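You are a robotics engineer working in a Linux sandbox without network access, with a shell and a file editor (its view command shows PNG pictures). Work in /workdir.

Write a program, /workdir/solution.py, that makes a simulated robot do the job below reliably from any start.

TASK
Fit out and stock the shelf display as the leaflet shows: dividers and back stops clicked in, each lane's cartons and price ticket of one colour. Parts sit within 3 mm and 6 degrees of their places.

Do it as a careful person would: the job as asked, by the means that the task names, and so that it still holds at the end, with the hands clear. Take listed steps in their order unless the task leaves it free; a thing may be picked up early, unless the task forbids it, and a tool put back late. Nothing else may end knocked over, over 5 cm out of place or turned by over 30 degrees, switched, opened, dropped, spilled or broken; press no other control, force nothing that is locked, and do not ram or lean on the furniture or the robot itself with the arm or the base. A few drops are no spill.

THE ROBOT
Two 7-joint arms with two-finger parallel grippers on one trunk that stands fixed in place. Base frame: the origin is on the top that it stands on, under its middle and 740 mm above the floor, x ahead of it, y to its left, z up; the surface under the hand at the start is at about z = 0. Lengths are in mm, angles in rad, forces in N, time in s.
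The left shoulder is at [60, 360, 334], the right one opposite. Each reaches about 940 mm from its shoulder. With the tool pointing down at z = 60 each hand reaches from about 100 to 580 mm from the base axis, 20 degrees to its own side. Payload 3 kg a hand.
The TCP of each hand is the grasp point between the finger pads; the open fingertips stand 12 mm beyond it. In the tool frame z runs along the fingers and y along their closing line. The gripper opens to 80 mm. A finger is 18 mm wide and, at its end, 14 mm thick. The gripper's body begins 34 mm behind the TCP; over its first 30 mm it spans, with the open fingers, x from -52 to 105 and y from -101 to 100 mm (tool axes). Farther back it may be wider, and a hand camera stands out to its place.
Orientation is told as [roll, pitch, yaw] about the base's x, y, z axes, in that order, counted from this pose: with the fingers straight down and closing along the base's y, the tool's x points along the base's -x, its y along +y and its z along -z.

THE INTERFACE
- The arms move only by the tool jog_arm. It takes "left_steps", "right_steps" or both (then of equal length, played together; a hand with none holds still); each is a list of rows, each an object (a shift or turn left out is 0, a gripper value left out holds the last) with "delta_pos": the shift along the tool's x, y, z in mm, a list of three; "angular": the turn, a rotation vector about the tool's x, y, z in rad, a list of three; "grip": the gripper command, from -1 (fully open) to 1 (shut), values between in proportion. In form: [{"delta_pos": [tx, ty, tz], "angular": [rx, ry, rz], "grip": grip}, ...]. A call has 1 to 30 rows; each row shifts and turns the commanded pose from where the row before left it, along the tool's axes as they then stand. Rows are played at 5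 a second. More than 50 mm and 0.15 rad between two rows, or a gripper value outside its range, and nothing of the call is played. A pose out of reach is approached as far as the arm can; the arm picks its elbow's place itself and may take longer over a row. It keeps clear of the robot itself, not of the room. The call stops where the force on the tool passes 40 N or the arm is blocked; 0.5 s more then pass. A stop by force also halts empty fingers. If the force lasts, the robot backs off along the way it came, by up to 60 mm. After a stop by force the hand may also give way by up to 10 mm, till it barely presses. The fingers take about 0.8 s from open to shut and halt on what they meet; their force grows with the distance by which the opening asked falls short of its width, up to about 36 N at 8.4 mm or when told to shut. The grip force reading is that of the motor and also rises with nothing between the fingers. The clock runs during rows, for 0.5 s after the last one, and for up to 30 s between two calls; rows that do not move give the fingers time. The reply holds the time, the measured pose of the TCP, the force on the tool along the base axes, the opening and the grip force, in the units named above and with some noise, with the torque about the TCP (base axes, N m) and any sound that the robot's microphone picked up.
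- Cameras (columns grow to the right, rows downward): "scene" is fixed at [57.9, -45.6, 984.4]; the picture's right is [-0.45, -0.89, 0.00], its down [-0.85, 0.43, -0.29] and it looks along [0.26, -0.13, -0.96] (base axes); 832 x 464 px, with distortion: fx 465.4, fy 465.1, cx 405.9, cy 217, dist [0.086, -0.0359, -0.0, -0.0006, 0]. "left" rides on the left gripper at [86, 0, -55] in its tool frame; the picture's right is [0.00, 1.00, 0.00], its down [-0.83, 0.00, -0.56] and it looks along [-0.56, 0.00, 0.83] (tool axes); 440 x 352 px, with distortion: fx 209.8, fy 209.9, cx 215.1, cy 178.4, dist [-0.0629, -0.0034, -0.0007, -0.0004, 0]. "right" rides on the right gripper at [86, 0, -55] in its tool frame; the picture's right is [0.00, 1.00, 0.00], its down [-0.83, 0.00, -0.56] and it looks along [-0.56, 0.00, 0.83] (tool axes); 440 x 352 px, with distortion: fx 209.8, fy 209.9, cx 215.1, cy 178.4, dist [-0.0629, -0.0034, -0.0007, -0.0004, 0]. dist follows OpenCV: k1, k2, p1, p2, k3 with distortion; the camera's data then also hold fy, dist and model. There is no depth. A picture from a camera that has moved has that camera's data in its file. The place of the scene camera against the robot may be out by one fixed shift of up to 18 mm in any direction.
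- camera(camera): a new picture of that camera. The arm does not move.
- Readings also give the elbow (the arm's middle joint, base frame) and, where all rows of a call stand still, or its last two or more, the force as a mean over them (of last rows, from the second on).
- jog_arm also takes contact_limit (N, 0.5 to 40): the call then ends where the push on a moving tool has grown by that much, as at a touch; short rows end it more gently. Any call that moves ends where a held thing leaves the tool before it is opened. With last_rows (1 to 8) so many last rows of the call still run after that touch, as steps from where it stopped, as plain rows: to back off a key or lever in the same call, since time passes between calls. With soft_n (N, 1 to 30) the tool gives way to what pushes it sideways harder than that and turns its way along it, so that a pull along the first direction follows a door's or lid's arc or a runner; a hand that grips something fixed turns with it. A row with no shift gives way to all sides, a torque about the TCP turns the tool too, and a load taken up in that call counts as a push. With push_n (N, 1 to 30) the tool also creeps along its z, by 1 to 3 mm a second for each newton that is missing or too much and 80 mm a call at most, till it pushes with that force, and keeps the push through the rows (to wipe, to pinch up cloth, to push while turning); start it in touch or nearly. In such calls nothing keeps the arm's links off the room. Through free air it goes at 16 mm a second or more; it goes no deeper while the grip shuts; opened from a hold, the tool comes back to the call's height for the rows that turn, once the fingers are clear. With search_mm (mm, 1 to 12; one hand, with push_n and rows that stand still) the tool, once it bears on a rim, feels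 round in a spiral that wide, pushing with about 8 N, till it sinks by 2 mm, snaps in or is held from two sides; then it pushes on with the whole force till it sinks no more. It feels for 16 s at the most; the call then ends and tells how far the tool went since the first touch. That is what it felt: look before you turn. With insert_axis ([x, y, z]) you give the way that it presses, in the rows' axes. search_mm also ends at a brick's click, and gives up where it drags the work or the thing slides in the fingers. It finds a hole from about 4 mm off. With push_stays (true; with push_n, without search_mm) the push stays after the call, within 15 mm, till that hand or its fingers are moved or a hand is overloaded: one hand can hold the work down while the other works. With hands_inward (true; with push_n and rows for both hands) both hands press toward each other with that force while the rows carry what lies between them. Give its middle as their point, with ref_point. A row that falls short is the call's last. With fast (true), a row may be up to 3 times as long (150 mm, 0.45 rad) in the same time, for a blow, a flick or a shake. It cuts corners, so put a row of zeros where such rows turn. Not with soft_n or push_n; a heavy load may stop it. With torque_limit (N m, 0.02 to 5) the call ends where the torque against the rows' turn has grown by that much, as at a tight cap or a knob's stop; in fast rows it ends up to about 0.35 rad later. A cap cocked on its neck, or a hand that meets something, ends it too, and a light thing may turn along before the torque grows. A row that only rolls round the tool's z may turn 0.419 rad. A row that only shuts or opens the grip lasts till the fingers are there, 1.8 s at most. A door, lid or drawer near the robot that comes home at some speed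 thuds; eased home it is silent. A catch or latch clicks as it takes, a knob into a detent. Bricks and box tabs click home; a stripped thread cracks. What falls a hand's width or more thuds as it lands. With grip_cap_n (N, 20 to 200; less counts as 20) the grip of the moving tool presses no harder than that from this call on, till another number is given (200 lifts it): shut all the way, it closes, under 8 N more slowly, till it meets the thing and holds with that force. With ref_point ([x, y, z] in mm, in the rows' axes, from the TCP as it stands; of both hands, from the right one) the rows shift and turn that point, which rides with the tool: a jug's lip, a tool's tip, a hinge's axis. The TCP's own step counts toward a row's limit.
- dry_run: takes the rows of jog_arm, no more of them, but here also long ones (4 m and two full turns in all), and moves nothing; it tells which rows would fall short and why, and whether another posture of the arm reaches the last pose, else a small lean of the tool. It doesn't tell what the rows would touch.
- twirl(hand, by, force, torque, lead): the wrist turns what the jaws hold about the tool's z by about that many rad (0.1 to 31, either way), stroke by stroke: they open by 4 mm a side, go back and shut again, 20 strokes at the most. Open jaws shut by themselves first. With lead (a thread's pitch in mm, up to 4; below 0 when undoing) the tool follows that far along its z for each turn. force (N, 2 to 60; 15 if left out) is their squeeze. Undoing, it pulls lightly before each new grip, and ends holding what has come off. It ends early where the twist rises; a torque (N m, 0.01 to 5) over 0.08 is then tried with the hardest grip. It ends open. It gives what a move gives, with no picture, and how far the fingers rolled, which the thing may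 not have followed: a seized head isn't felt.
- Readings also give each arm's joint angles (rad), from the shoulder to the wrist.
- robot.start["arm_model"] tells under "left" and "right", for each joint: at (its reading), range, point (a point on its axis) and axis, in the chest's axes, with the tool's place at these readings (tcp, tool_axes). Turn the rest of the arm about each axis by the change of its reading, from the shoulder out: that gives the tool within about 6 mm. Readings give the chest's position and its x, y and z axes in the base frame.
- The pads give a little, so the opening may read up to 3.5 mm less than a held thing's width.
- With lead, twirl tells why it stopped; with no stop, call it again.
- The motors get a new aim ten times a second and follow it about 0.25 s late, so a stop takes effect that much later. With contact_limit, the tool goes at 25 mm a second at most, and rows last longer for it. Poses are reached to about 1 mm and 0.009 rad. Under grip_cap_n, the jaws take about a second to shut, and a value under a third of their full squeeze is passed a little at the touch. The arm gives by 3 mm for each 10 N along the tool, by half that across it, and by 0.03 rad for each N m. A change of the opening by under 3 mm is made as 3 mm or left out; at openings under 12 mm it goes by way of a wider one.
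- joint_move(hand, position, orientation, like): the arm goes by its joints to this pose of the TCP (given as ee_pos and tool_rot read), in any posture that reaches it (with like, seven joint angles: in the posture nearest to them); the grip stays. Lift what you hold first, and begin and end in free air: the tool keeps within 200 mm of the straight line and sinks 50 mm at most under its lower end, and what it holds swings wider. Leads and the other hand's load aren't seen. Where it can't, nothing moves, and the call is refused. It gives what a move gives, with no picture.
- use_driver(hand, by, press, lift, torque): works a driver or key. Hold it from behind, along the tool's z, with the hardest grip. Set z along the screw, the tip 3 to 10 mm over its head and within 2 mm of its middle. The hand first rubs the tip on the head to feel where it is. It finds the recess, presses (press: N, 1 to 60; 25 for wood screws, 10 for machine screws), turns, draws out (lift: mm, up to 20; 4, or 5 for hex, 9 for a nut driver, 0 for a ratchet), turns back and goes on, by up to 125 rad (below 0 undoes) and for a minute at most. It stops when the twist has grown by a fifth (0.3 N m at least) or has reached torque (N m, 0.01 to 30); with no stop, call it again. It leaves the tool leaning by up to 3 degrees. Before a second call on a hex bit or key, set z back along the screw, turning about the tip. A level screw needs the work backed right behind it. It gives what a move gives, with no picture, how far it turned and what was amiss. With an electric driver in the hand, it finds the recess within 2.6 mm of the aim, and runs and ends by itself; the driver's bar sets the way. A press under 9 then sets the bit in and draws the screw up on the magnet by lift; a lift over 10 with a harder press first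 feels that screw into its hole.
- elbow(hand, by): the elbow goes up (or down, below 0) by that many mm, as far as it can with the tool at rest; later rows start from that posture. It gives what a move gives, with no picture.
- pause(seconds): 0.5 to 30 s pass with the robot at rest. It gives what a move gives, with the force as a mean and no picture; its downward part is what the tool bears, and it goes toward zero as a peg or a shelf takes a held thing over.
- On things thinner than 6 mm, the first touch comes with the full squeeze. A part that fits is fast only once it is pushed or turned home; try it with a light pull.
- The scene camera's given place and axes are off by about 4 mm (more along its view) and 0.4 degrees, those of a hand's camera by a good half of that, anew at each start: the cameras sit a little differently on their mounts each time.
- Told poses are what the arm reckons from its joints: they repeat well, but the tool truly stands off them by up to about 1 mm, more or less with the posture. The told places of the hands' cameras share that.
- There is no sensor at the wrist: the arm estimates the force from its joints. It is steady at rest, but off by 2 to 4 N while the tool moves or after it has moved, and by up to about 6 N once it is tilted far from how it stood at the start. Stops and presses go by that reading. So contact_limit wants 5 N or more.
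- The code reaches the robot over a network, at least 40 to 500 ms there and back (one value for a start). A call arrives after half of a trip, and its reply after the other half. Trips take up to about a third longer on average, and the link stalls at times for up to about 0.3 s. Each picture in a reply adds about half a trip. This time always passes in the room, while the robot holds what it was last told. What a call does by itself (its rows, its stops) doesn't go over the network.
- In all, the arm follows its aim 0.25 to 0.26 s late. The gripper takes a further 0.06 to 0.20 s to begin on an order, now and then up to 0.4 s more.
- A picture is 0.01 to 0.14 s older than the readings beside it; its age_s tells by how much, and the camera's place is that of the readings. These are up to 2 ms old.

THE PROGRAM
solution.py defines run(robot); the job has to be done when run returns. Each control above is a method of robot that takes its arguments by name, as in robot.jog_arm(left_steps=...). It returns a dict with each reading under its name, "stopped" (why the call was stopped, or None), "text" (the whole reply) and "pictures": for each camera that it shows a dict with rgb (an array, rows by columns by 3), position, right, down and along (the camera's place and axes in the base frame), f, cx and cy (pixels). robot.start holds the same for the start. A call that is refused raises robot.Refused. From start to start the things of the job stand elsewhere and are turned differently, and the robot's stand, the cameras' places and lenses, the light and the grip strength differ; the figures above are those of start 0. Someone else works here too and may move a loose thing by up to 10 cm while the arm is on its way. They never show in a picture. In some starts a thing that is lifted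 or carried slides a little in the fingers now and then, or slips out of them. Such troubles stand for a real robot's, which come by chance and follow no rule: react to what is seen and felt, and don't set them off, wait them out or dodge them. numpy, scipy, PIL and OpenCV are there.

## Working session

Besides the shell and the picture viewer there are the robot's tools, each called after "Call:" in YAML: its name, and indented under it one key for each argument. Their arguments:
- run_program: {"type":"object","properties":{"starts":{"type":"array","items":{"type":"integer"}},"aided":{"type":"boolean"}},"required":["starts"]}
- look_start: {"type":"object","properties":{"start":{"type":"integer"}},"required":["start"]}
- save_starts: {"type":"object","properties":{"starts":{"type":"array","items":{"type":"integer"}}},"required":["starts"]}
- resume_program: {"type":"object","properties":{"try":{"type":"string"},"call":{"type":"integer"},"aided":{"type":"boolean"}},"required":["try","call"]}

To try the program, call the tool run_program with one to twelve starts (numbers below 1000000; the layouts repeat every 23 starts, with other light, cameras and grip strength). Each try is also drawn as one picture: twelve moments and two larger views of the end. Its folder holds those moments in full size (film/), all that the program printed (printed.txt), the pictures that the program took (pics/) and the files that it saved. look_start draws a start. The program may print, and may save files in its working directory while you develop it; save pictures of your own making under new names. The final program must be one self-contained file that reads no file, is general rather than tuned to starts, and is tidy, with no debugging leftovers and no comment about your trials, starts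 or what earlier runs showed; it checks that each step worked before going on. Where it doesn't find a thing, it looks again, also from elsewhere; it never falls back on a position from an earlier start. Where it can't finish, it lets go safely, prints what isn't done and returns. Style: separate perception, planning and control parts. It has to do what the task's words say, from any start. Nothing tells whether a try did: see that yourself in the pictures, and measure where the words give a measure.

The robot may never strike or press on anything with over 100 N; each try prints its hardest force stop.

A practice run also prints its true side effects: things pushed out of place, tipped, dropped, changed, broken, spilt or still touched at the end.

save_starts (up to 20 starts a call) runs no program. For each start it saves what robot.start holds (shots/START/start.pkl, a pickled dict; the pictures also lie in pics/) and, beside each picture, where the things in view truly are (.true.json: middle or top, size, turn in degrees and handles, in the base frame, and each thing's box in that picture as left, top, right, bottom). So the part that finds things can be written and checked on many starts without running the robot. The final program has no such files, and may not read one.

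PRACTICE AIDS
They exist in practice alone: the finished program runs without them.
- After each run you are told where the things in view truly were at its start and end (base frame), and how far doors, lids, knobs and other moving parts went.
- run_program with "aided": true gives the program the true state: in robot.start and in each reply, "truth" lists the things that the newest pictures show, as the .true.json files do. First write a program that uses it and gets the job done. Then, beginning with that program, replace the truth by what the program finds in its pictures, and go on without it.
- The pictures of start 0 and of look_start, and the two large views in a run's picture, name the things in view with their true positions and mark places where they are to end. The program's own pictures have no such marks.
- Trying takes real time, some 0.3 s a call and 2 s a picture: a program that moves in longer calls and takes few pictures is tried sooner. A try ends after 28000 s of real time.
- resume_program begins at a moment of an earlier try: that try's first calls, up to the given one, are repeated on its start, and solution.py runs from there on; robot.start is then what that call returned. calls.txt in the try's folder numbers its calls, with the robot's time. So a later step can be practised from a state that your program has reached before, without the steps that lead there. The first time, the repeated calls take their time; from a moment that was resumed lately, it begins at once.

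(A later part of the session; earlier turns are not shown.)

```bash
cd /workdir; grep -v -e '^  top' -e '^  hov' -e 'base top' -e 'truth display base' runs/018_start0/printed.txt | cut -c1-260 | head -n 78
```

```text
divider left 1.1 [   0.     9.    43.   127.3 -127.3    0. ] [ 0.9 -0.3  0.1  2.7  0.   0.7  0.7]
  shut 17.7 z 51.0 [ 0.4 -1.4 -0.7] gap 7.0 35.7 None []
  base hov [-1.1 -0.  -0.   0.   0.   0. ] 0.6 898
  inhand [-0.1  0.3  0.3 -0.1 -0.5 -0.1] 0.92
  goal z 49.7
   over [-0.5  0.  17.2 -0.3 -0.2 -0.1] [ 1.3 -0.8 -1.5]  []
   over [ 0.4 -0.1 15.7  0.   0.2  0.4] [ 1.1 -0.6 -1.2]  []
   over [-0.1  0.5 11.9  0.   0.2 -0.1] [ 0.1 -0.3 -2.3]  []
   touch [ 0.2  0.6  1.7  0.  -0.2 -0.1] [-1.8 -0.8 -0.2] stopped in row 7 ( []
   push [ 0.2  0.3  0.4  0.  -0.2 -0.1] [-3.6  3.2  9. ]  ['heard: snap']
   push [ 0.1  0.5  0.3  0.1 -0.1 -0.2] [-5.9  8.9 20.7]  []
   push [ 0.1  0.9  0.1  0.5 -0.1 -0.1] [-7.9 12.7 28.6]  []
divider left 2.0 [   0.    12.1   42.6  119.3 -119.3   15.7] [ 0.4 -0.3  0.4  2.6  0.3  1.   0.4]
  shut 62.9 z 50.3 [-1.2 -0.6  0.1] gap 7.0 35.9 None []
  base hov [-0.9 -0.5  0.   0.   0.   0.2] 0.68 800
  inhand [ 0.5 -0.1  0.3 -0.1  0.1 -0. ] 0.91
  goal z 49.1
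   over [ 0.1 -0.2 17.2 -0.   0.1 -0.2] [-1.3 -0.6 -0.2]  []
   over [ 0.2  0.6 15.5 -0.   0.1 -0. ] [-1.2 -0.2 -0.2]  []
   over [ 0.4  0.1 12.2 -0.   0.1  0.5] [-2.  -0.8 -0.1]  []
   touch [-0.2  0.4  8.1  0.2  0.1  0.4] [-1.1  0.   0.5] stopped in row 5 ( []
   push [ 0.2 -0.9  0.2 -0.  -0.1 -0.1] [-1.9 -4.1  9. ]  ['heard: snap']
   push [ 0.1 -0.6  0.2  0.2 -0.1 -0.1] [-1.8 -2.8 20.1]  []
   push [ 0.1 -0.5  0.1  0.4 -0.  -0.1] [-3.6 -0.2 30.1]  []
back stop left 1.1 [  0. -14.  52.   0. 180.   0.] [ 0.6  0.9  0.9  1.3 -0.7  1.2 -0. ]
  shut 110.6 z 59.5 [ 1.8 -0.6 -1.2] gap 3.9 35.8 None []
  base hov [-0.2 -0.6  0.   0.   0.  -0.1] 0.62 589
  inhand [-0.2 -0.1  0.   0.3  0.  -0. ] 0.37
  goal z 58.6
   over [-0.6 -0.5 14.2 -0.1  0.2  0.3] [-1.1 -1.1 -0.1]  []
   over [ 0.  -0.  11.3 -0.1  0.2 -0.2] [-0.4 -1.  -0.5]  []
   over [-0.1 -0.5  8.5 -0.2 -0.2  0.3] [ 0.  -1.7 -1.5]  []
   touch [-0.4  0.6  5.7  0.1  0.  -0. ] [-0.4 -0.3 -1.3] stopped in row 5 ( []
   push [-0.4  1.2  5.4  0.5  0.  -0. ] [-1.9  2.7 11.2]  []
   push [-0.6  1.5  5.1  0.6  0.3  0.1] [-5.5  7.5 20.2]  []
   push [-0.5  1.8  4.9  0.9  0.2  0.2] [-4.3 11.  29.4]  []
fence left 2.4 [  0.   0.  33.   0. 180.   0.] [ 0.7  0.8  0.9  1.4 -0.7  1.2  0. ]
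  shut 160.3 z 42.3 [-2.1 -0.6  0.1] gap 2.3 36.5 None []
  base hov [-0.1 -1.   0.   0.   0.  -0.1] 0.67 376
  inhand [-0.1  0.8 -0.1 -0.2 -0.1  0.1] 0.73
  goal z 41.4
   over [-0.5  0.2 18.2 -0.2  0.4  0.3] [-1.7 -1.3  1.3]  []
   over [ 0.7 -0.2 14.3 -0.1 -0.4 -0.3] [-0.6 -1.4  1.9]  []
   over [-0.  -0.  12.6  0.1  0.   0.3] [-1.6 -1.7  1.3]  []
   touch [-0.1 -0.  -0.1  0.1  0.   0.1] [-1.9 -0.5  3.5] stopped in row 9 ( []
   push [-0.2  0.1 -0.2  0.1  0.   0.1] [-2.   0.4  7.4]  []
  truth front fence [251.0, -107.0, 26.0] -176.0 0 [ 251.4 -107.5   26. ]
orange carton left 0.7 [  0.   0.  74.   0. 180.   0.] [ 0.8  0.5  0.3  1.6 -0.2  1.1  1.2]
  shut 207.4 z 73.2 [-1.5 -1.2  0.8] gap 33.3 18.0 None []
  base hov [-0.3 -0.5  0.   0.   0.  -0. ] 0.66 674
  inhand [ 1.2  0.5 -0.4 -0.2  0.2  0. ] 0.61
  goal z 80.6
   over [-0.6 -0.   8.  -0.1  0.3 -0. ] [-1.2 -0.4 -1.6]  []
   over [ 0.2 -0.7  4.9  0.  -0.4 -0. ] [-1.3  0.3  0. ]  []
   over [ 0.5  0.4  4.  -0.2  0.3 -0. ] [-1.   3.3  2.6]  []
   touch [ 0.3  0.4  2.7  0.2 -0.  -0. ] [-0.3  1.5  0.5] stopped in row 3 ( []
  truth drain cleaner carton [257.0, -169.0, 51.0] -176.0 0 [ 255.8 -169.8   47. ]
orange carton right 2.4 [   0.    -8.5   68.5 -100.8 -100.8  -41.8] [-0.3 -0.5 -0.2  2.8 -0.6  1.5 -0.5]
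  shut 253.5 z 68.1 [0.2 2.1 0. ] gap 49.1 17.8 None []
  base hov [-0.  -0.6 -0.   0.   0.  -0.2] 0.72 669
  inhand [ 0.1 -0.1 -0.3  0.1  0.1  0. ] 0.7
  goal z 75.5
   over [ 0.   0.7  8.7 -0.1 -0.3 -0.2] [ 0.7  1.8 -0.2]  []
   over [-0.  -0.4  5.   0.1  0.2 -0.2] [ 0.7  1.1 -1.1]  []
   over [-0.3 -0.   2.5  0.1  0.2 -0.2] [-1.   0.8 -1.7]  []
   touch [-0.1  0.2 -0.6  0.1 -0.1  0.3] [-1.3  0.8 -0.9] stopped in row 4 ( []
  truth drain cleaner carton [253.0, -131.0, 47.0] 4.0 0 [ 253.  -131.9   47. ]
green ticket left 3.5 [  0.    6.   26.4 110.4 110.4 -29.6] [ 0.7  0.9  0.7  1.3 -0.   1.2 -1.9]
  shut 299.2 z 34.4 [-0.8 -0.2 -0.6] gap 47.6 21.3 None []
  base hov [-0.9 -0.2  0.   0.   0.  -0.3] 0.65 424
  inhand [ 0.1 -0.3  0.5 -0.   0.1  0.1] 0.6
  goal z 32.9
   over [-0.2  0.6 14.7 -0.1  0.1 -0.1] [ 0.1 -1.2  1.1]  []
   over [ 0.2  0.3 12.4  0.3 -0.2 -0.1] [ 0.5 -0.3 -0.6]  []
   over [-0.2 -0.6  9.3 -0.1  0.1 -0.1] [0.7 0.3 0.7]  []
   touch [-0.2  0.1  5.7 -0.1  0.1 -0.1] [ 0.1 -0.2  1. ] stopped in row 5 ( []
   push [-0.2 -0.4  5.6  0.  -0.1  0. ] [-2.5  4.2  7.3]  []
  truth price ticket [249.0, -83.0, 22.0] 3.0 0 [251.  -84.3  22. ]
```

```bash
cd /workdir; cat > /tmp/d.py <<'EOF'
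exec(open('/workdir/dev/load.py').read())
g,V=viewsof(18,ncal=2); W=layout(0)
idx=[i for i,v in enumerate(V) if v.tag=='back stop']; print(idx)
src=min([p for p in W.parts if p.kind is STOP],key=lambda p:np.linalg.norm(p.pose[:2,3]-V[idx[2]].tool[:2,3]))
ims=[]
for i in (idx[2],idx[5],idx[6]):
    v=V[i]; guess=v.tool@pose((0,14,52),rot_y(np.pi))
    f=fit(src.edges,STOP.boxes,guess,[v],(2,2,.02,2,.02,.02),ALL_MOVES); print(D(inverse(v.tool)@f.pose),f.match)
    ims.append(draw(v,[Traces(v,src.edges.at(f.pose),STOP.boxes.at(f.pose))],sc=4,crop=(190,290,130,290),gain=2.5))
save(ims,3)
EOF
OMP_NUM_THREADS=1 python3 /tmp/d.py
```

```text
[18, 19, 20, 21, 22, 23, 24, 25]
[  0.95  14.44  51.32   0.36 179.9   -0.19] 0.42172103321414117
[   0.36   14.58   52.      0.27 -179.99    0.58] 0.37255899984282
[ -0.34  14.34  51.65  -0.22 179.86  -0.07] 0.27041408647707893
```

View /tmp/v.png

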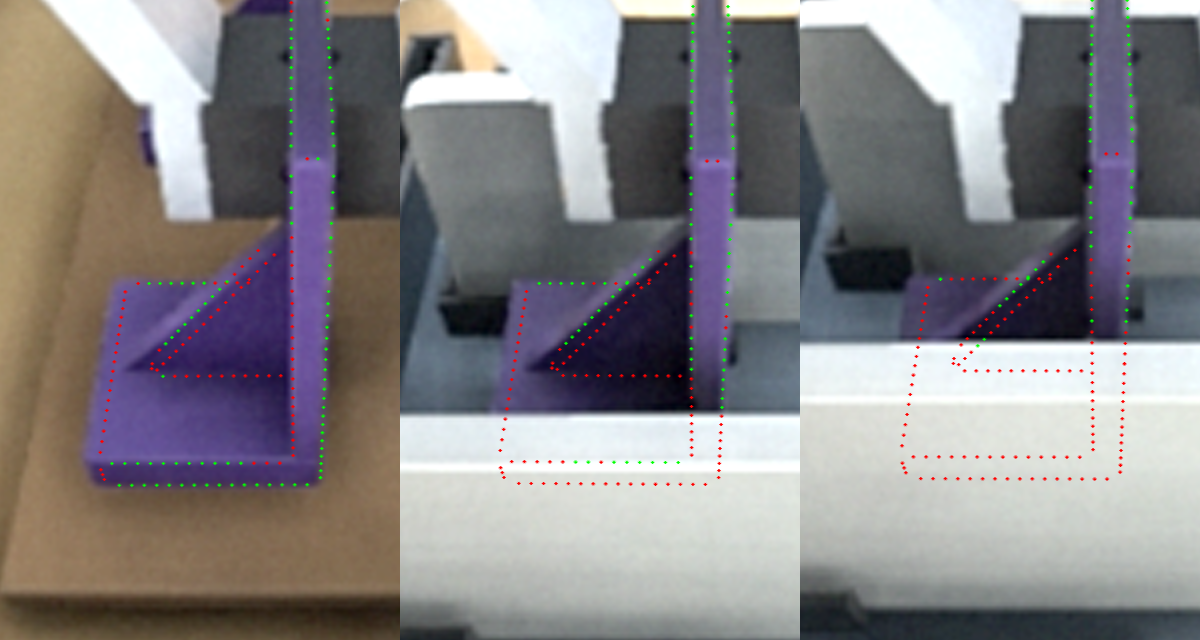

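```bash
cd /workdir; cat > /tmp/d.py <<'EOF'
exec(open('/workdir/dev/load.py').read())
g,V=viewsof(18,ncal=2); g2,V2=viewsof(17,ncal=2)
vs=[V[20],V[21],V[22],V2[12],V2[13],V2[15]]
def model(L,tip,top,th,ft,H=58):
    E=(Edges.prism([(-17, 0), (L-17, 0), (L-17, ft), (-13, ft), (-13, H), (-17, H)], 18, 'purple', 2.0)+Edges.prism([(-13, ft), (tip, ft), (-13, top)], th, 'purple', 2.0))
    return E,Boxes.spanning((-18,18,-17,-13,0,H),(-18,18,-13,L-17,0,ft),(-th,th,-13,0,ft,18))
def score(p):
    E,B=model(*p); return np.mean([fit(E,B,v.tool@pose((0,15.3,52),rot_y(np.pi)),[v],(2,2,.02,2,.02,.02),ALL_MOVES,search=False).match for v in vs])
p=[34,13,36,2,6]
for r in range(2):
  for k,vals in enumerate([(33,33.5,34,34.5,35),(11,12,13,14,15),(32,34,36,38,40),(1,1.5,2,2.5,3),(5,5.5,6,6.5,7)]):
    sc=[score(p[:k]+[x]+p[k+1:]) for x in vals]; p[k]=vals[int(np.argmax(sc))]
    if r: print(vals,np.round(sc,3))
print(p)
EOF
OMP_NUM_THREADS=1 python3 /tmp/d.py
```

```text
(33, 33.5, 34, 34.5, 35) [0.51 0.55 0.56 0.53 0.51]
(11, 12, 13, 14, 15) [0.56 0.54 0.54 0.53 0.52]
(32, 34, 36, 38, 40) [0.55 0.55 0.56 0.56 0.53]
(1, 1.5, 2, 2.5, 3) [0.56 0.54 0.54 0.52 0.49]
(5, 5.5, 6, 6.5, 7) [0.5  0.53 0.55 0.54 0.56]
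[34, 11, 36, 1, 7]
```

```bash
cd /workdir; cat >> /tmp/d.py <<'EOF'
ims=[]
for p in ([34,13,36,1.5,6.3],):
  E,B=model(*p)
  for v in (V[20],V2[15],V[19]):
    guess=v.tool@pose((0,15.3,52),rot_y(np.pi)) if v is not V[19] else V[20].tool@pose((0,15.3,52),rot_y(np.pi))
    f=fit(E,B,guess,[v],(2,2,.02,2,.02,.02),ALL_MOVES); print(D(inverse(v.tool)@f.pose),f.match)
    c=v.pixels(apply(f.pose,(0,0,20)))
    ims.append(draw(v,[Traces(v,E.at(f.pose),B.at(f.pose))],sc=4,crop=(c[0]-45,c[0]+45,c[1]-50,c[1]+45),gain=2.5))
save(ims,3)
EOF
sed -i 's/^for r in range(2)/for r in range(0)/' /tmp/d.py; OMP_NUM_THREADS=1 python3 /tmp/d.py
```

```text
[34, 13, 36, 2, 6]
[  1.22  15.57  51.15   0.47 179.92  -0.39] 0.5036165775871579
[  0.32  15.51  51.45   0.08 179.98  -0.38] 0.5578120965071253
[  0.83  16.02  81.48   1.11 179.95  -0.17] 0.42624374168287354
```

View /tmp/v.png

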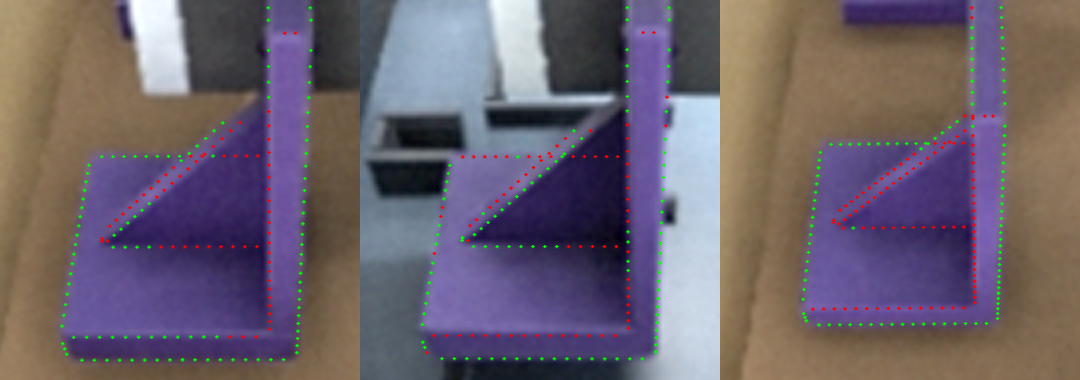

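```bash
cd /workdir; python3 - <<'EOF'
s=open('src/d_models.py').read()
s=s.replace('''[(-16, 0), (16, 0), (16, 6), (-12, 6), (-12, 58), (-16, 58)]''','''[(-17, 0), (17, 0), (17, 6), (-13, 6), (-13, 58), (-17, 58)]''')
s=s.replace('''Edges.prism([(-12, 6), (10, 6), (-12, 34)], 2, colour, 2.0)''','''Edges.prism([(-13, 6), (13, 6), (-13, 37.5)], 1.7, colour, 3.0)''')
s=s.replace('(36, 32, 58)','(36, 34, 58)')
s=s.replace('''(-18, 18, -16, -12, 0, 58), (-18, 18, -12, 16, 0, 6), (-2, 2, -12, 3, 6, 17),
                           (-2, 2, -12, -6, 17, 29))''','''(-18, 18, -17, -13, 0, 58), (-18, 18, -13, 17, 0, 6), (-2, 2, -13, 4, 6, 17),
                           (-2, 2, -13, -6, 17, 29))''')
s=s.replace('np.arctan2(52, 28)','np.arctan2(52, 30)').replace('pose((x, 65, BOARD))','pose((x, 66, BOARD))')
s=s.replace('86.0, 35.0, (-2.0','86.0, 34.0, (-2.0').replace('seat(x, STOP_ROW + 16, STOP_ROW - 18, STOP)','seat(x, STOP_ROW + 17, STOP_ROW - 17, STOP)')
open('src/d_models.py','w').write(s)
s=open('src/g_grasps.py').read()
s=s.replace('pinches(Y, 4, (0, -14, 40)','pinches(Y, 4, (0, -15, 42)')
open('src/g_grasps.py','w').write(s)
import pickle,glob,numpy as np
for f in glob.glob('dev/lay/*.pkl'):
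    d=pickle.load(open(f,'rb')); S=np.eye(4); S[1,3]=1
    d['parts']=[(k,c,T@S if k=='back stop' else T) for k,c,T in d['parts']]; pickle.dump(d,open(f,'wb'))
EOF
cat > dev/p19.py <<'EOF'

import re,pickle
def run(robot):
    rig=Rig(robot); place=Workplace(); arms=Arms(rig,place); out=[]
    K={k.name:k for k in (DIVIDER,STOP,FENCE,CARTON,TICKET,HEADER)}
    place.__dict__.update(SAVED); place.parts=[Part(K[k],c,T) for k,c,T in SAVED['parts']]
    for h in HANDS: arms.rise(h,TALLEST+50)
    def dry(tag,hand,*Ts):
        r=robot.dry_run(**{hand+'_steps':rows_along([rig.aim[hand],*Ts])})
        out.append((tag,hand,[rig.aim[hand],*Ts],{h:rig.joints(h) for h in HANDS},{h:rig.opening(h) for h in HANDS},r['text']))
    def to(h,T,other=None):
        sp=arms.space(h,True); q,c=sp.rated_postures([T])
        if not len(q): print('no',h,T[:3,3]); return False
        arms.go(sp,q[0]); return True
    # leaflet close-up
    TAG[0]='leaflet'; arms.park('right')
    c=apply(place.leaflet@LEAFLET_SHEET,(101,47,0)); n=(place.leaflet@LEAFLET_SHEET)[:3,2]; head=np.arctan2(-n[1],-n[0])
    for d in (200,230):
        for tilt in (.75,.6,.45):
            cam=camera_pose(c+d*(rot_z(head)@rot_y(-tilt)@Z),head,tilt); T=cam@inverse(rig.mount['left'])
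            sp=arms.space('left'); q,cost=sp.rated_postures([T],margin=15)
            if len(q): arms.go(sp,q[0]); rig.look('left'); break
        if len(q): break
    arms.rise('left',260)
    # foot
    for yaw in (180,0,90,135):
        R=rot_z(np.radians(yaw))@TOOL_DOWN
        if not to('left',pose((330,-230,200),R)): continue
        for az in (0,25,50,80):
            for z in (15,35,70,110):
                u=rot_z(np.radians(az))@X; R2=rot_z(np.radians(az))@R; c=np.array([60,-360,z])
                dry(('foot',yaw,az,z),'left',pose(c+250*u+(0,0,200-z),R2),pose(c+250*u,R2),pose(c+60*u,R2))
    arms.park('left')
    for yaw in (180,0):
        for lean in (30,50):
            R=rot_y(np.radians(lean))@rot_z(np.radians(yaw))@TOOL_DOWN
            if not to('right',pose((380,-360,260),R)): continue
            for az in (0,-40,40):
                for z in (35,70):
                    u=rot_z(np.radians(az))@X; R2=rot_z(np.radians(az))@R; c=np.array([60,-360,z])
                    dry(('own',yaw,lean,az,z),'right',pose(c+320*u+(0,0,260-z),R2),pose(c+320*u,R2),pose(c+60*u,R2))
    # hand to hand
    for gap in (80,20):
      for h in HANDS: rig.set_fingers(h,gap)
      for ya in (90,-90):
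        arms.park('left')
        A=pose((380,-60,300),rot_x(.8)@rot_z(np.radians(ya))@TOOL_DOWN)
        if not to('right',A): continue
        for yb in (0,180,90,-90):
            R=rot_x(-.8)@rot_z(np.radians(yb))@TOOL_DOWN
            if not to('left',pose((380,140,400),R)): continue
            for lean in (.5,.8,1.2):
                R=rot_x(-lean)@rot_z(np.radians(yb))@TOOL_DOWN
                dry(('hands',gap,ya,yb,lean),'left',pose(A[:3,3]-200*R[:,2],R),pose(A[:3,3],R))
    pickle.dump(out,open('dry.pkl','wb'))
EOF
(cat src/*.py; python3 dev/embed.py dev/lay/0.pkl; cat dev/p19.py dev/hook.py) > solution.py
```

```text
(no output)
```

Call:
run_program:
  starts: [0]

```text
start 0: the program ran to its end; ended at 202 s after 206 calls; force stops 0; side effects: none; picture: runs/019_start0/film.png
truly, at the start (base frame, mm): display base middle [256.0, -172.0, 14.0], turned -176.0 degrees; front fence middle [263.0, -327.0, 27.0], turned -90.0 degrees; price ticket middle [215.0, -402.0, 23.0], turned -90.0 degrees; descaler carton middle [422.0, -501.0, 40.0], turned 96.0 degrees; descaler carton middle [535.0, -321.0, 40.0], turned -102.0 degrees; front fence middle [263.0, -402.0, 27.0], turned -90.0 degrees; price ticket middle [215.0, -477.0, 23.0], turned -90.0 degrees; drain cleaner carton middle [428.0, -224.0, 40.0], turned 7.0 degrees; drain cleaner carton middle [201.0, -559.0, 40.0], turned -70.0 degrees; front fence middle [263.0, -477.0, 27.0], turned -90.0 degrees; price ticket middle [215.0, -327.0, 23.0], turned -90.0 degrees; cistern block carton middle [454.0, -392.0, 40.0], turned -86.0 degrees; cistern block carton middle [468.0, -310.0, 40.0], turned -168.0 degrees; display header middle [448.0, 77.0, 71.0], turned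 -104.0 degrees; lane divider middle [314.0, 180.0, 33.0], turned -104.0 degrees; lane divider middle [303.0, 136.0, 33.0], turned -104.0 degrees
truly, at the end (base frame, mm): display base middle [256.0, -172.0, 14.0], turned -176.0 degrees; front fence middle [263.0, -327.0, 27.0], turned -90.0 degrees; price ticket middle [215.0, -402.0, 23.0], turned -90.0 degrees; descaler carton middle [535.0, -321.0, 40.0], turned -102.0 degrees; front fence middle [263.0, -402.0, 27.0], turned -90.0 degrees; price ticket middle [215.0, -477.0, 23.0], turned -90.0 degrees; drain cleaner carton middle [428.0, -224.0, 40.0], turned 7.0 degrees; price ticket middle [215.0, -327.0, 23.0], turned -90.0 degrees; cistern block carton middle [454.0, -392.0, 40.0], turned -86.0 degrees; cistern block carton middle [468.0, -310.0, 40.0], turned -168.0 degrees; display header middle [448.0, 77.0, 71.0], turned -104.0 degrees; lane divider middle [314.0, 180.0, 33.0], turned -104.0 degrees; lane divider middle [303.0, 136.0, 33.0], turned -104.0 degrees; lane divider middle [292.0, 91.0, 33.0], turned -104.0 degrees; lane divider middle [281.0, 46.0, 33.0], turned -104.0 degrees; back stop middle [327.0, -327.0, 37.0], turned -90.0 degrees
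real 120 cpu 1 sim 201 calls 206 pics 3
```

```bash
cd /workdir; cat > /tmp/d.py <<'EOF'
exec(open('/workdir/dev/load.py').read())
import re
o=pickle.load(open('runs/019_start0/dry.pkl','rb'))
res={}
for tag,h,Ts,q,gap,t in o:
    rows=re.findall(r'row (\d+): ([^;]*); short by ([\d.]+) mm and ([\d.]+) rad',t)
    if not rows: s='ok'
    else:
        k,why,d,a=rows[0]; k=int(k)
        if k<len(Ts)-1: s='early(%d,%s)'%(k,why[-9:])
        elif tag[0]=='hands':
            T=shifted(Ts[-1],-float(d)*Ts[-1][:3,2]); A=tool_pose('right',q['right'])
            s='%s%3.0f g%2.0f p%2.0f'%(why[-3:],float(d),hand_boxes(gap[h]).at(T).gap(hand_boxes(gap['right']).at(A)),PALM.at(T).gap(hand_boxes(gap['right']).at(A)))
        else: s='%s%3.0f'%({'ody':'b','arm':'a'}.get(why[-3:],'j'),60+float(d))
    res.setdefault(tag[:-1],[]).append(s)
for k,v in res.items(): print(k,' | '.join(v))
g,V=viewsof(19,ncal=2); v=V[2]; W=layout(0)
f=fit(LEAFLET_EDGES,Boxes(),W.leaflet,[v],(3,3,.02)); 
u=np.arange(55,147,.125); w=np.arange(88,8,-.125); pts=apply(f.pose@LEAFLET_SHEET,np.stack(np.meshgrid(u,w,[0.]),-1)[:,:,0])
cv2.imwrite('/tmp/v.png',np.clip(sampled(v.rgb.astype(np.float32),v.pixels(pts),cv2.INTER_CUBIC)*1.3,0,255).astype(np.uint8)[:,:,::-1])
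EOF
OMP_NUM_THREADS=1 python3 /tmp/d.py
```

```text
('foot', 180, 0) b155 | a164 | b155 | a165
('foot', 180, 25) b156 | b156 | a173 | a131
('foot', 180, 50) b158 | b158 | b158 | a155
('foot', 180, 80) a157 | a167 | a183 | a189
('foot', 0, 0) b211 | b211 | b211 | a179
('foot', 0, 25) b214 | b214 | b214 | a179
('foot', 0, 50) b214 | b214 | b214 | a191
('foot', 0, 80) early(1,ot's body) | early(1,ot's body) | early(1,ot's body) | early(1,ot's body)
('foot', 90, 0) b204 | b204 | b204 | b201
('foot', 90, 25) b205 | b205 | b205 | b202
('foot', 90, 50) b205 | b205 | b205 | b204
('foot', 90, 80) b204 | b204 | b204 | b203
('foot', 135, 0) a177 | b173 | b167 | a167
('foot', 135, 25) b177 | b177 | a176 | b167
('foot', 135, 50) b179 | b179 | b173 | a167
('foot', 135, 80) b179 | a179 | a183 | a189
('own', 180, 30, 0) j157 | j181
('own', 180, 30, -40) j157 | j167
('own', 180, 30, 40) j157 | j168
('own', 180, 50, 0) b111 | b111
('own', 180, 50, -40) b110 | b107
('own', 180, 50, 40) b111 | b113
('own', 0, 30, 0) j173 | j148
('own', 0, 30, -40) b158 | j136
('own', 0, 30, 40) b171 | j141
('own', 0, 50, 0) b126 | b111
('own', 0, 50, -40) b121 | b107
('own', 0, 50, 40) b129 | b113
('hands', 80, 90, 0) ok | ok | ok
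('hands', 80, 90, 180) ok | ok | ok
('hands', 80, 90, 90) ok | ok | ok
('hands', 80, 90, -90) ok | ok | ok
('hands', 80, -90, 0) ok | ok | ok
('hands', 80, -90, 180) ok | ok | ok
('hands', 80, -90, 90) ok | ok | ok
('hands', 80, -90, -90) ok | ok | ok
('hands', 20, 90, 0) ok | ok | ok
('hands', 20, 90, 180) ok | ok | ok
('hands', 20, 90, 90) ok | ok | ok
('hands', 20, 90, -90) ok | ok | ok
('hands', 20, -90, 0) ok | ok | ok
('hands', 20, -90, 180) ok | ok | ok
('hands', 20, -90, 90) ok | ok | ok
('hands', 20, -90, -90) ok | ok | ok
```

View /tmp/v.png

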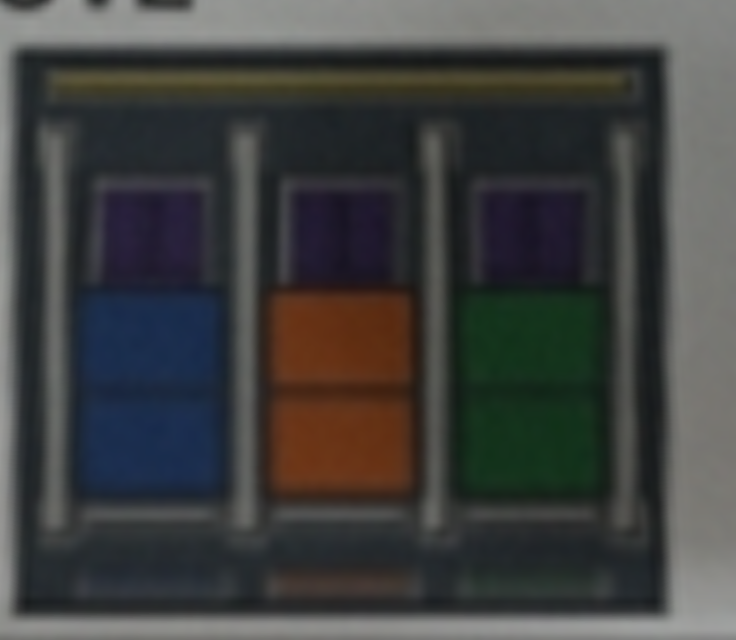

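```bash
cd /workdir; python3 - <<'EOF'
s=open('src/d_models.py').read()
s=s.replace('(-2.0, -40.0)','(-2.5, -39.5)')
open('src/d_models.py','w').write(s)
s=open('src/b_robot.py').read()
s=s.replace('2.862, 2.4, 2.077','2.862, 2.7, 2.077')
s=s.replace('''
PALM = ''','''
# The robot keeps its hands out of a drum round each arm's foot.
FOOT_ROOM = Boxes.joined(Boxes.spanning((-103, 103, -20, 20, 0, 150)).at(flat_pose(*SHOULDER[hand][:2], k * np.pi / 8))
                         for hand in HANDS for k in range(8))

PALM = ''',1)
open('src/b_robot.py','w').write(s)
s=open('src/a_geometry.py').read()
s=s.replace('''def grid_of(''','''def spaced(poses, step):
    """The poses along a chain of straight lines, at most `step` mm and 0.1 rad apart."""
    chain = [poses[0]]
    for goal in poses[1:]:
        distance, angle = apart(chain[-1], goal)
        count = max(1, int(np.ceil(max(distance / step, angle / 0.1))))
        chain += [between(chain[-1], goal, (k + 1) / count) for k in range(count)]
    return chain


def grid_of(''')
open('src/a_geometry.py','w').write(s)
s=open('src/f_motion.py').read()
a=s.index('        self.other = sphere_places'); b=s.index('    def line_is_free')
s=s[:a]+'''        self.other = sphere_places(other_hand(hand), other_joints)
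        self.pairs = np.nonzero(sum(np.outer(self.link == a, self.link == b) for a, b in SELF_PAIRS))

    def clearance(self, joints, near_work=False):
        """Least distance for each posture. Near the work, the room of the hand itself is judged elsewhere."""
        places = sphere_places(self.hand, np.atleast_2d(joints), self.load)
        spared = (self.link == HAND_LINK) & near_work
        outer = (self.link >= 2) & ~spared
        room = (self.obstacles.distance(places[:, outer]).min(-1) - self.radius[outer]).min(-1)
        i, j = self.pairs
        own = np.linalg.norm(places[:, i] - places[:, j], axis=-1) - self.radius[i] - self.radius[j]
        own[:, (self.link[i] == 0) & spared[j]] = np.inf
        square = (places ** 2).sum(-1)[..., None] - 2 * places @ self.other.T + (self.other ** 2).sum(-1)
        other = np.sqrt(np.maximum(square, 0)) - self.radius[:, None] - SPHERES[:, 3]
        other[:, np.outer(spared, np.isin(SPHERE_LINK, (0, HAND_LINK)))] = np.inf
        return np.minimum(room, np.minimum(own.min(-1), other.min((1, 2)) - 12.0))

'''+s[b:]
open('src/f_motion.py','w').write(s)
EOF
cat > src/g_grasps.py <<'EOF'


# =============================================================================
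# PLANNING: grasps, and how a hand gets to a part or to its place
# =============================================================================

TRAVEL_HEIGHT = TALLEST_PART + 32  # the lowest point of a travelling hand or load
TAKING_PLAY = 2.5  # the least room between an open finger and a part that is to be taken


@dataclass(eq=False)
class Grasp:
    """The tool's pose in a part's frame, and the part's width between the fingers."""
    tool: np.ndarray
    width: float
    cost: float


def pinches(axis, width, tip, leans, cost=0.0, toward=-Z):
    """Grasps with the fingertips at a point, leaning about their closing line by some degrees from a direction."""
    found = []
    for lean, closing in itertools.product(np.radians(leans), (axis, -axis)):
        along = rot_of(lean * axis) @ toward
        axes = np.column_stack([np.cross(closing, along), closing, along])
        found.append(Grasp(pose(np.array(tip) - FINGER_REACH * along, axes), width, cost + abs(lean)))
    return found


def both_ways(*leans):
    return sorted({side * lean for lean in leans for side in (-1, 1)}, key=abs)


def flat_pinches(axis, width, spot, normal, leans):
    """Grasps of a flat part's edges, for when it lies on either face; the fingertips reach its middle plane."""
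    return [grasp for side in (-1, 1) for lean in leans for grasp in
            pinches(axis, width, spot + side * normal * (9 * abs(np.sin(np.radians(lean))) + 0.2), [lean],
                    toward=-side * normal)]


GRASPS = {
    DIVIDER: (pinches(X, 7, (0, 9, 31), both_ways(0, 15, 30, 45))
              + pinches(X, 7, (0, 30, 31), both_ways(0, 15, 30, 45), 0.6)
              + pinches(X, 7, (0, -14, 27), both_ways(0, 15, 30), 0.6)
              + flat_pinches(Z, 50, np.array([0, 45, 25]), X, both_ways(0, 20))),
    STOP: (pinches(Y, 4, (0, -15, 42), both_ways(0, 15, 30, 45))
           + pinches(X, 36, (0, -9, 7), both_ways(0, 20, 35), toward=-Y)
           + pinches(X, 36, (0, -2, 9), (10, 30, 50), toward=Y)),
    FENCE: (pinches(Y, 3, (0, 0, 21), both_ways(0, 15, 30, 45)) + pinches(Y, 3, (0, 0, 26), both_ways(0, 15, 30), 0.5)
            + pinches(X, 44, (0, 0, 24), both_ways(0, 15, 30, 45), 1.0)
            + [grasp for y in (-6, 6) for grasp in pinches(X, 44, (0, y, 31), [0], 2.5)]
            + flat_pinches(X, 44, np.array([0, 0, 10]), Y, both_ways(0))),
    CARTON: (pinches(X, 50, (0, 0, 60), both_ways(0, 15, 30, 45, 60)) + pinches(X, 50, (0, 0, 66), both_ways(0), 0.1)
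             + pinches(X, 50, (0, 0, 68), both_ways(15), 0.1) + pinches(X, 50, (0, 0, 71), both_ways(30), 0.3)
             + pinches(Y, 34, (0, 0, 62), both_ways(0, 15, 30, 45, 60))),
    TICKET: (pinches(X, 48, (0, 0, 16), both_ways(0, 7, 14, 22, 30, 40)) + pinches(X, 48, (0, 0, 22), both_ways(0, 7), 0.6)
             + pinches(X, 48, (0, 0, 20), both_ways(48, 55), 0.3) + pinches(Y, 3, (0, 0, 16), both_ways(0, 15, 30))
             + flat_pinches(X, 48, np.array([0, 0, 7]), Y, both_ways(0))),
    HEADER: pinches(Y, 4, (0, 0, 103), both_ways(0, 15, 30, 45)),
}


@dataclass
class Access:
    """How a hand gets down to a grasp: tool poses from the travel height on, and postures for the first of them."""
    hand: str
    grasp: Grasp
    opening: float
    tools: list
    joints: np.ndarray
    costs: np.ndarray

    @property
    def cost(self):
        return self.costs[0]


class Station:
    """A pose at which a part can be taken or left, with what stands round it. `seat` is given for one on the base."""

    def __init__(self, place, part, where, cost=0.0, seat=None, rim=0.0):
        self.part, self.where, self.cost, self.seat, self.rim = part, where, cost, seat, rim
        self.room = place.room()
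        self.fine = self.room + place.things([part]) + FOOT_ROOM
        self.coarse = self.room + place.things([part], fine=False)
        self.spaces = {hand: Space(hand, self.coarse, PARKED) for hand in HANDS}
        self.finger_room = functools.cache(self._finger_room)
        self.least_cost = functools.cache(self._least_cost)
        self.access = functools.cache(self._access)

    def _finger_room(self, grasp):
        """The widest useful opening that fits there, and what the tightness costs."""
        tool = self.where @ grasp.tool
        palm_room = PALM.at(tool).gap(self.fine) if tool[2, 2] < -0.45 else 0
        if palm_room > 2:
            for play, room in ((7, 1.5), (5, 1.5), (3.5, 1.5), (TAKING_PLAY, 1), (1.6, 0)):
                opening = min(grasp.width + 2 * play, FULL_OPENING)
                if finger_boxes(opening).at(tool).gap(self.fine) > room:
                    return opening, 1.0 / play + 1.5 * np.exp(-palm_room / 4)
        return 0.0, np.inf

    def allows(self, grasp, taking):
        return self.finger_room(grasp)[0] >= grasp.width + 2 * TAKING_PLAY * taking

    def _least_cost(self, hand, grasp):
        tool, cost = self.where @ grasp.tool, self.finger_room(grasp)[1]
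        return cost + self.spaces[hand].rated_postures([tool], near_work=True)[1].min(initial=np.inf)

    def _ways_down(self, hand, grasp, opening):
        """Chains of tool poses: straight down, or else slanting in, as near the arm's own foot or at full stretch."""
        tool = self.where @ grasp.tool
        body = hand_boxes(opening) + self.part.kind.boxes.at(inverse(grasp.tool))
        outward = unit((tool[:3, 3] - SHOULDER[hand]) * (1, 1, 0))
        away = unit((tool[:3, 3] - SHOULDER[other_hand(hand)]) * (1, 1, 0))
        shifts = [(0 * outward, 0), (70 * outward, 0), (0 * outward, 0.35), (70 * outward, 0.35), (70 * outward, 0.7),
                  (140 * outward, 0), (140 * outward, 0.5), (-70 * outward, 0), (70 * away - 30 * outward, 0)]
        for shift, lean in shifts:
            top = moved(tool, np.concatenate([shift, lean * np.cross(outward, Z)]))
            top = shifted(top, (TRAVEL_HEIGHT - body.at(top).corners()[..., 2].min()) * Z)
            slanting = shift.any() or lean
            chains = [[top, shifted(tool, low * Z), tool] for low in (45, 65, 85, 110)] if slanting else [[top, tool]]
            tools = next((chain for chain in chains if self._is_free(chain, grasp, opening)), None)
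            if tools:
                yield tools

    def _is_free(self, tools, grasp, opening):
        load = self.part.kind.boxes.at(inverse(grasp.tool))
        for tool in spaced(tools, 15)[-2::-1]:
            aside = np.linalg.norm(tool[:2, 3] - tools[-1][:2, 3]) > 1
            if (PALM.at(tool).gap(self.fine) < 2 + 4 * aside
                    or finger_boxes(opening).at(tool).gap(self.fine) < 4 * aside
                    or load.at(tool).gap(self.coarse if aside else self.room) < 1 + 5 * aside):
                return False
        return True

    def _access(self, hand, grasp):
        opening, tightness = self.finger_room(grasp)
        found = []
        for tools in self._ways_down(hand, grasp, opening):
            joints, costs = self.spaces[hand].rated_postures(spaced(tools, 40), near_work=True)
            if len(joints):
                found.append(Access(hand, grasp, opening, tools, joints, costs + tightness + 0.3 * (len(tools) - 2)))
                if found[-1].cost < self.least_cost(hand, grasp) + 0.8:
                    break
        return min(found, key=lambda access: access.cost, default=None)

    def reaches(self, taking):
        """The hands and grasps that may serve here, each with a cost that it will not fall below."""
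        found = [(grasp.cost + self.least_cost(hand, grasp), hand, grasp) for grasp in GRASPS[self.part.kind]
                 if self.allows(grasp, taking) for hand in HANDS]
        return sorted((entry for entry in found if entry[0] < np.inf), key=lambda entry: entry[0])
EOF
cat > src/g_routes.py <<'EOF'


# =============================================================================
# PLANNING: from where a part is to its place, by way of regrasps if need be
# =============================================================================

REGRASP_COST = 4.0
STAND_OFF = 70.0  # how far a hand stands back from the other before and after a handover


@dataclass
class Handover:
    """Where a part is passed on in the air, with the postures of the giving hand and of the one that stands off."""
    where: np.ndarray
    opening: float
    giver: np.ndarray
    taker: np.ndarray
    cost: float


@dataclass
class Carry:
    """A part's way from one station to another: in one grasp, or from hand to hand."""
    cost: float
    source: Station
    take: Access
    target: Station
    leave: Access
    handover: Handover = None


def backed(tool, distance):
    return tool @ pose(-distance * Z)


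def direct_carry(source, targets, limit=np.inf):
    """The cheapest carry in one grasp to any of the targets, if it costs less than the limit."""
    options = [(least + target.cost + target.least_cost(hand, grasp), hand, grasp, target)
               for least, hand, grasp in source.reaches(True) for target in targets
               if least + target.cost < limit and target.allows(grasp, False)]
    best = None
    for least, hand, grasp, target in sorted(options, key=lambda option: option[0]):
        if least + 0.2 >= limit:
            break
        take = source.access(hand, grasp)
        leave = take and target.access(hand, grasp)
        if leave and grasp.cost + target.cost + take.cost + leave.cost < limit:
            limit = grasp.cost + target.cost + take.cost + leave.cost
            best = Carry(limit, source, take, target, leave)
    return best


@functools.cache
def handover_room(given, taken):
    """The least gap between two hands that pass a part on in these grasps."""
    giver, taker = (hand_boxes(grasp.width + 12) for grasp in (given, taken))
    return min(min(giver.at(given.tool).gap(taker.at(backed(taken.tool, back))),
                   giver.at(backed(given.tool, back)).gap(taker.at(taken.tool))) for back in (0, 15, 35, STAND_OFF))


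def find_handover(place, part, hand, given, taken):
    """A handover from `hand` to the other, low over the bench, with both tools slanting down toward the part."""
    obstacles = place.room(over_parts=True)
    ahead, toward = given.tool[:3, 2], taken.tool[:3, 2]
    across = unit(ahead - toward) * (1 if hand == "right" else -1)
    up = -unit(ahead + toward + 1e-3 * taken.tool[:3, 2])
    level = np.array([np.cross(across, up), across, up])
    hands = Boxes.joined(hand_boxes(grasp.width + 12).at(grasp.tool) for grasp in (given, taken)) + part.kind.boxes
    found = []
    for (x, y), yaw, tilt in itertools.product(((400, 0), (400, -120), (330, -50)), (0, 0.5, -0.5), (0, 0.4, -0.4)):
        where = pose((x, y, 0), rot_z(yaw) @ rot_y(tilt) @ level)
        where = shifted(where, (TRAVEL_HEIGHT + 10 - hands.at(where).corners()[..., 2].min()) * Z)
        giving, taking = where @ given.tool, where @ taken.tool
        if hands.at(where).gap(obstacles) < 25:
            continue
        givers, first = Space(hand, obstacles, PARKED).rated_postures([giving, backed(giving, STAND_OFF)], margin=15)
        if len(givers):
            takers, second = Space(other_hand(hand), obstacles, givers[0]).rated_postures(
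                spaced([backed(taking, STAND_OFF), taking], 35), near_work=True, margin=15)
            if len(takers):
                found.append(Handover(where, taken.width + 12, givers[0], takers[0], first[0] + second[0]))
                if found[-1].cost < 2:
                    break
    return min(found, key=lambda handover: handover.cost, default=None)


def passed_carry(place, source, targets, limit=np.inf):
    """The cheapest carry from hand to hand to any of the targets, if it costs less than the limit."""
    options = [(REGRASP_COST + first + second + target.cost, hand, given, taken, target)
               for first, hand, given in source.reaches(True) for target in targets
               for second, other, taken in target.reaches(False) if other != hand]
    tries = 0
    for least, hand, given, taken, target in sorted(options, key=lambda option: option[0]):
        if least >= limit or tries > 8:
            break
        take = handover_room(given, taken) > 6 and source.access(hand, given)
        leave = take and target.access(other_hand(hand), taken)
        handover = leave and find_handover(place, source.part, hand, given, taken)
        tries += bool(leave)
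        if handover:
            cost = REGRASP_COST + given.cost + taken.cost + target.cost + take.cost + leave.cost + handover.cost / 2
            return Carry(cost, source, take, target, leave, handover) if cost < limit else None
    return None


def best_carry(place, source, targets, limit=np.inf):
    direct = direct_carry(source, targets, limit)
    return passed_carry(place, source, targets, direct.cost if direct else limit) or direct


def seat_stations(place, part, seat):
    return [Station(place, part, place.base @ seat.pose @ like, 0.3 * k, seat, part.kind.rim)
            for k, like in enumerate(part.kind.likenesses)]


def bench_spots(place, part, count=4):
    """Free spots on the bench with the most room round them, preferring those that both hands reach."""
    spots = grid_of(np.arange(200, place.ahead - 120, 20.0), np.arange(place.right + 130, place.left(), 20.0), [8.0])
    around = place.room()[1:] + place.things([part], fine=False) + FOOT_ROOM
    room = around.distance(spots).min(-1) - part.kind.size[:2].max() / 2
    reach = np.array([np.linalg.norm((spots - SHOULDER[hand])[:, :2], axis=1) for hand in HANDS])
    awkward = (np.maximum(reach - 680, 0) + np.maximum(290 - reach, 0)).clip(0, 150).sum(0)
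    merit = np.where(room > 25, np.minimum(room, 70) - 0.3 * awkward, -np.inf)
    found = []
    while len(found) < count and merit.max(initial=-np.inf) > -np.inf:
        found.append(spots[merit.argmax(), :2])
        merit[np.linalg.norm(spots[:, :2] - found[-1], axis=1) < 110] = -np.inf
    return found


def resting_stations(place, part):
    """Where a part can stand between two carries."""
    kind = part.kind
    if kind in (CARTON, STOP):
        return [Station(place, part, flat_pose(*spot, yaw)) for spot in bench_spots(place, part)
                for yaw in np.arange(0, 2 * np.pi / len(kind.likenesses), np.pi / 4)]
    others = Boxes.joined(other.boxes() for other in place.parts if other is not part)
    clips = [Station(place, part, where @ stand @ like, 1.0, rim=CLIP_HEIGHT) for holder, where in place.holders()
             for held, stand in holder.poses() if held.size[:2].min() == kind.size[:2].min() for like in kind.likenesses]
    slots = [station for step in STEPS for seat in step if seat.kind is kind and not kind.clicks
             for station in seat_stations(place, part, seat)]
    return [station for station in clips + slots if kind.boxes.at(station.where).gap(others) > 0
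            and misplacement(kind, station.where, part.pose)[0] > 10]


def route(place, part, seat, limit=np.inf, stops=2):
    """The cheapest carries that bring a part to its seat, with so many stops on the way at the most."""
    source, targets = Station(place, part, part.pose), seat_stations(place, part, seat)
    best = best_carry(place, source, targets, limit)
    best, limit = ([best], best.cost) if best else (None, limit)
    if limit < REGRASP_COST + 5 or not any(target.reaches(False) for target in targets):
        return best
    onward = {target: [] for target in targets}
    rests = resting_stations(place, part)
    for _ in range(stops):
        ends = list(onward)
        for rest in (rest for rest in rests if rest not in onward and rest.seat is not seat):
            carry = direct_carry(rest, ends, limit - REGRASP_COST - 2)
            if carry:
                rest.cost += REGRASP_COST + carry.cost
                onward[rest] = [carry] + onward[carry.target]
        first = best_carry(place, source, [rest for rest in onward if onward[rest]], limit)
        if first:
            return [first] + onward[first.target]
    return best
EOF
python3 - <<'EOF'
s=open('/workdir/src/d_models.py').read()
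s=s.replace('PITCH = 66.0','CLIP_HEIGHT = 8.0\nPITCH = 66.0').replace('BOARD, BOARD + 8)','BOARD, BOARD + CLIP_HEIGHT)')
open('/workdir/src/d_models.py','w').write(s)
EOF
cat > dev/feas.py <<'EOF'
exec(open('/workdir/dev/load.py').read())
import os
def lean(a): return round(float(np.degrees(np.arccos(min(1,-a.tools[-1][2,2])))))
def fl(a): return 'F' if abs(a.joints[0][4])>1.7 else '*' if len(a.tools)>2 else '.'
def desc(c): return c.take.hand[0]+(c.leave.hand[0] if c.handover else '')+(fl(c.take)+fl(c.leave)).replace('..','')+(f"<{lean(c.leave)}" if lean(c.leave) else '')
ns=sorted(int(f[:-4]) for f in os.listdir('/workdir/dev/lay'))
for n in ([int(a) for a in sys.argv[2:]] or ns)[int(sys.argv[1])::2]:
    W=layout(n); done=[]; out=[]; t=time.time()
    for step in STEPS:
        for seat in step:
            cand=[p for p in W.parts if p.kind is seat.kind and p.colour==seat.colour(W.lanes) and p not in done]
            best=None
            for p in cand:
                r=route(W,p,seat,best[0].cost if best else np.inf)
                if r: best=r
            if best is None:
                p=cand[0]; src,tg=Station(W,p,p.pose),seat_stations(W,p,seat)[0]
                out.append(f"{p.kind.name[0].upper()}!"+'/'.join(''.join(sorted({h[0] for _,h,g in s.reaches(tk) if s.access(h,g)})) for s,tk in ((src,True),(tg,False))))
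            else:
                p=best[0].source.part
                if best[0].cost>4.5: out.append(f"{p.kind.name[0]}{best[0].cost:.0f}:"+'+'.join(desc(c) for c in best))
            p.pose=W.base@seat.pose; done.append(p)
    print(n,round(time.time()-t),' '.join(out),flush=True)
EOF
export OMP_NUM_THREADS=1; (timeout 570 python3 dev/feas.py 0 > /tmp/o0 2>&1 & timeout 570 python3 dev/feas.py 1 > /tmp/o1 2>&1; wait); cat /tmp/o0 /tmp/o1
```

```text
0 32 d5:l.* B!/lr f6:rF.<15 f7:l
2 30 b7:lr<15 f5:r<30 f7:l c9:lF.<45+l c6:rF.<15 t6:r.F<55 t6:l<22 T!/lr
4 31 d5:r<45 f5:r.F<30 c5:r.*<15 c5:r<15
7 47 B!/lr B!r/lr f5:l f5:r<30 f8:l*. t6:r.F<55 t12:r<55+r.*<30 T!/lr
9 64 d5:r b6:rl b8:rFF F!r/l f5:r.F<15 F!r/ C!r/l C!r/l T!r/ T!r/ T!r/
12 31 b7:lr f6:l C!/lr t9:l<22+l<14 t8:l<22+l<14
17 63 b5:r.*<30 f16:r.F<15+l<15 f8:rFF<15 C!r/l c6:r**<60 C!r/ T!r/
1 37 B!r/lr f7:l*. f13:rF* f8:rF. t9:r<48+r<7 t11:r<55+r<7
3 26 f6:l f10:l<30+l*.<15 c5:l<45 t7:r.F<55 t10:l<55+l<14
5 74 b8:rFF<15 B!r/lr f7:lF. f10:rFF f12:rF. c6:r<15+l c6:r<15+l T!/lr
8 93 b6:r.*<30 B!/lr f6:r.F<15 F!r/l c16:l*.<30+r+r<30 c8:r<15+r<15 c7:r.F<15 T!r/ t15:r<55+r.F<22 T!/
10 64 b5:r<15 B!r/lr f6:r.F<15 f5:r<30 f10:rF. C!r/l t5:r.*<48
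15 60 d7:rF.<15 F!r/l f5:r.F<15 F!r/ c6:r+l<15 c6:r<15+l c7:r.F<15 T!r/ T!r/ T!r/
20 81 d9:r<30 D!lr/ b7:r*.<30 f8:r.F F!r/l c8:r<15+l<15 c6:r<15+l<15 c8:r<15+l<15 C!r/ t7:r.F<7 T!r/ T!r/
```

```bash
cd /workdir; cat > dev/map.py <<'EOF'
def topmap(W,text='',extra=None,sc=.42):
    im=np.full((int(800*sc),int(1250*sc),3),235,np.uint8)
    def px(p): return np.stack([(300-p[...,1])*sc,(760-p[...,0])*sc],-1)
    def box(B,col):
        for c in B.corners(): cv2.fillConvexPoly(im,cv2.convexHull(np.round(px(c)*8).astype(np.int32)),col,cv2.LINE_AA,3)
    box(W.room()[1:3],(150,150,150)); box(LEAFLET_BOXES.at(W.leaflet),(200,200,215)); box(FOOT_ROOM,(170,170,170))
    for h,w in W.holders(): box(h.boxes()[:1].at(w),(190,150,110))
    box(BASE_BOXES[:1].at(W.base),(110,130,150)); box(BASE_BOXES[1:].at(W.base),(30,30,30))
    C=dict(white=(255,255,255),purple=(130,40,170),blue=(30,70,220),green=(20,150,50),orange=(250,120,0),yellow=(240,220,0))
    for p in W.parts: box(p.boxes(),C[p.colour] if p.pose[2,2]>.9 else (255,0,0))
    if extra is not None: box(extra,(0,200,200))
    cv2.putText(im,str(text),(4,18),0,.6,(0,0,0),2); return im
EOF
cat > /tmp/d.py <<'EOF'
exec(open('/workdir/dev/load.py').read()); exec(open('/workdir/dev/map.py').read())
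save([topmap(layout(n),n) for n in (8,9,15,17,20,10,2,5,7)],3)
for n in (0,1,2,5,7,8,9,10,12):
    print(n,[(P(p.pose).tolist()) for p in layout(n).parts if p.kind is STOP and p.pose[2,2]<.9])
EOF
OMP_NUM_THREADS=1 python3 /tmp/d.py
```

```text
0 [[295.9, -550.2, 17.0, 172.7, 90.0]]
1 [[255.8, -437.8, 25.0, 84.3, 90.0]]
2 [[313.4, -274.4, 25.0, 11.9, 90.0]]
5 [[306.3, -548.9, 25.0, -140.7, 90.0]]
7 [[295.5, -315.9, 17.0, -173.1, 90.0], [181.0, -569.9, 17.0, 97.5, 90.0]]
8 [[298.8, -616.8, 25.0, -119.5, 90.0]]
9 [[253.0, -689.6, 25.0, -156.3, 90.0]]
10 [[340.8, -388.2, 25.0, -67.7, 90.0]]
12 [[281.3, -382.7, 25.0, 102.9, 90.0]]
```

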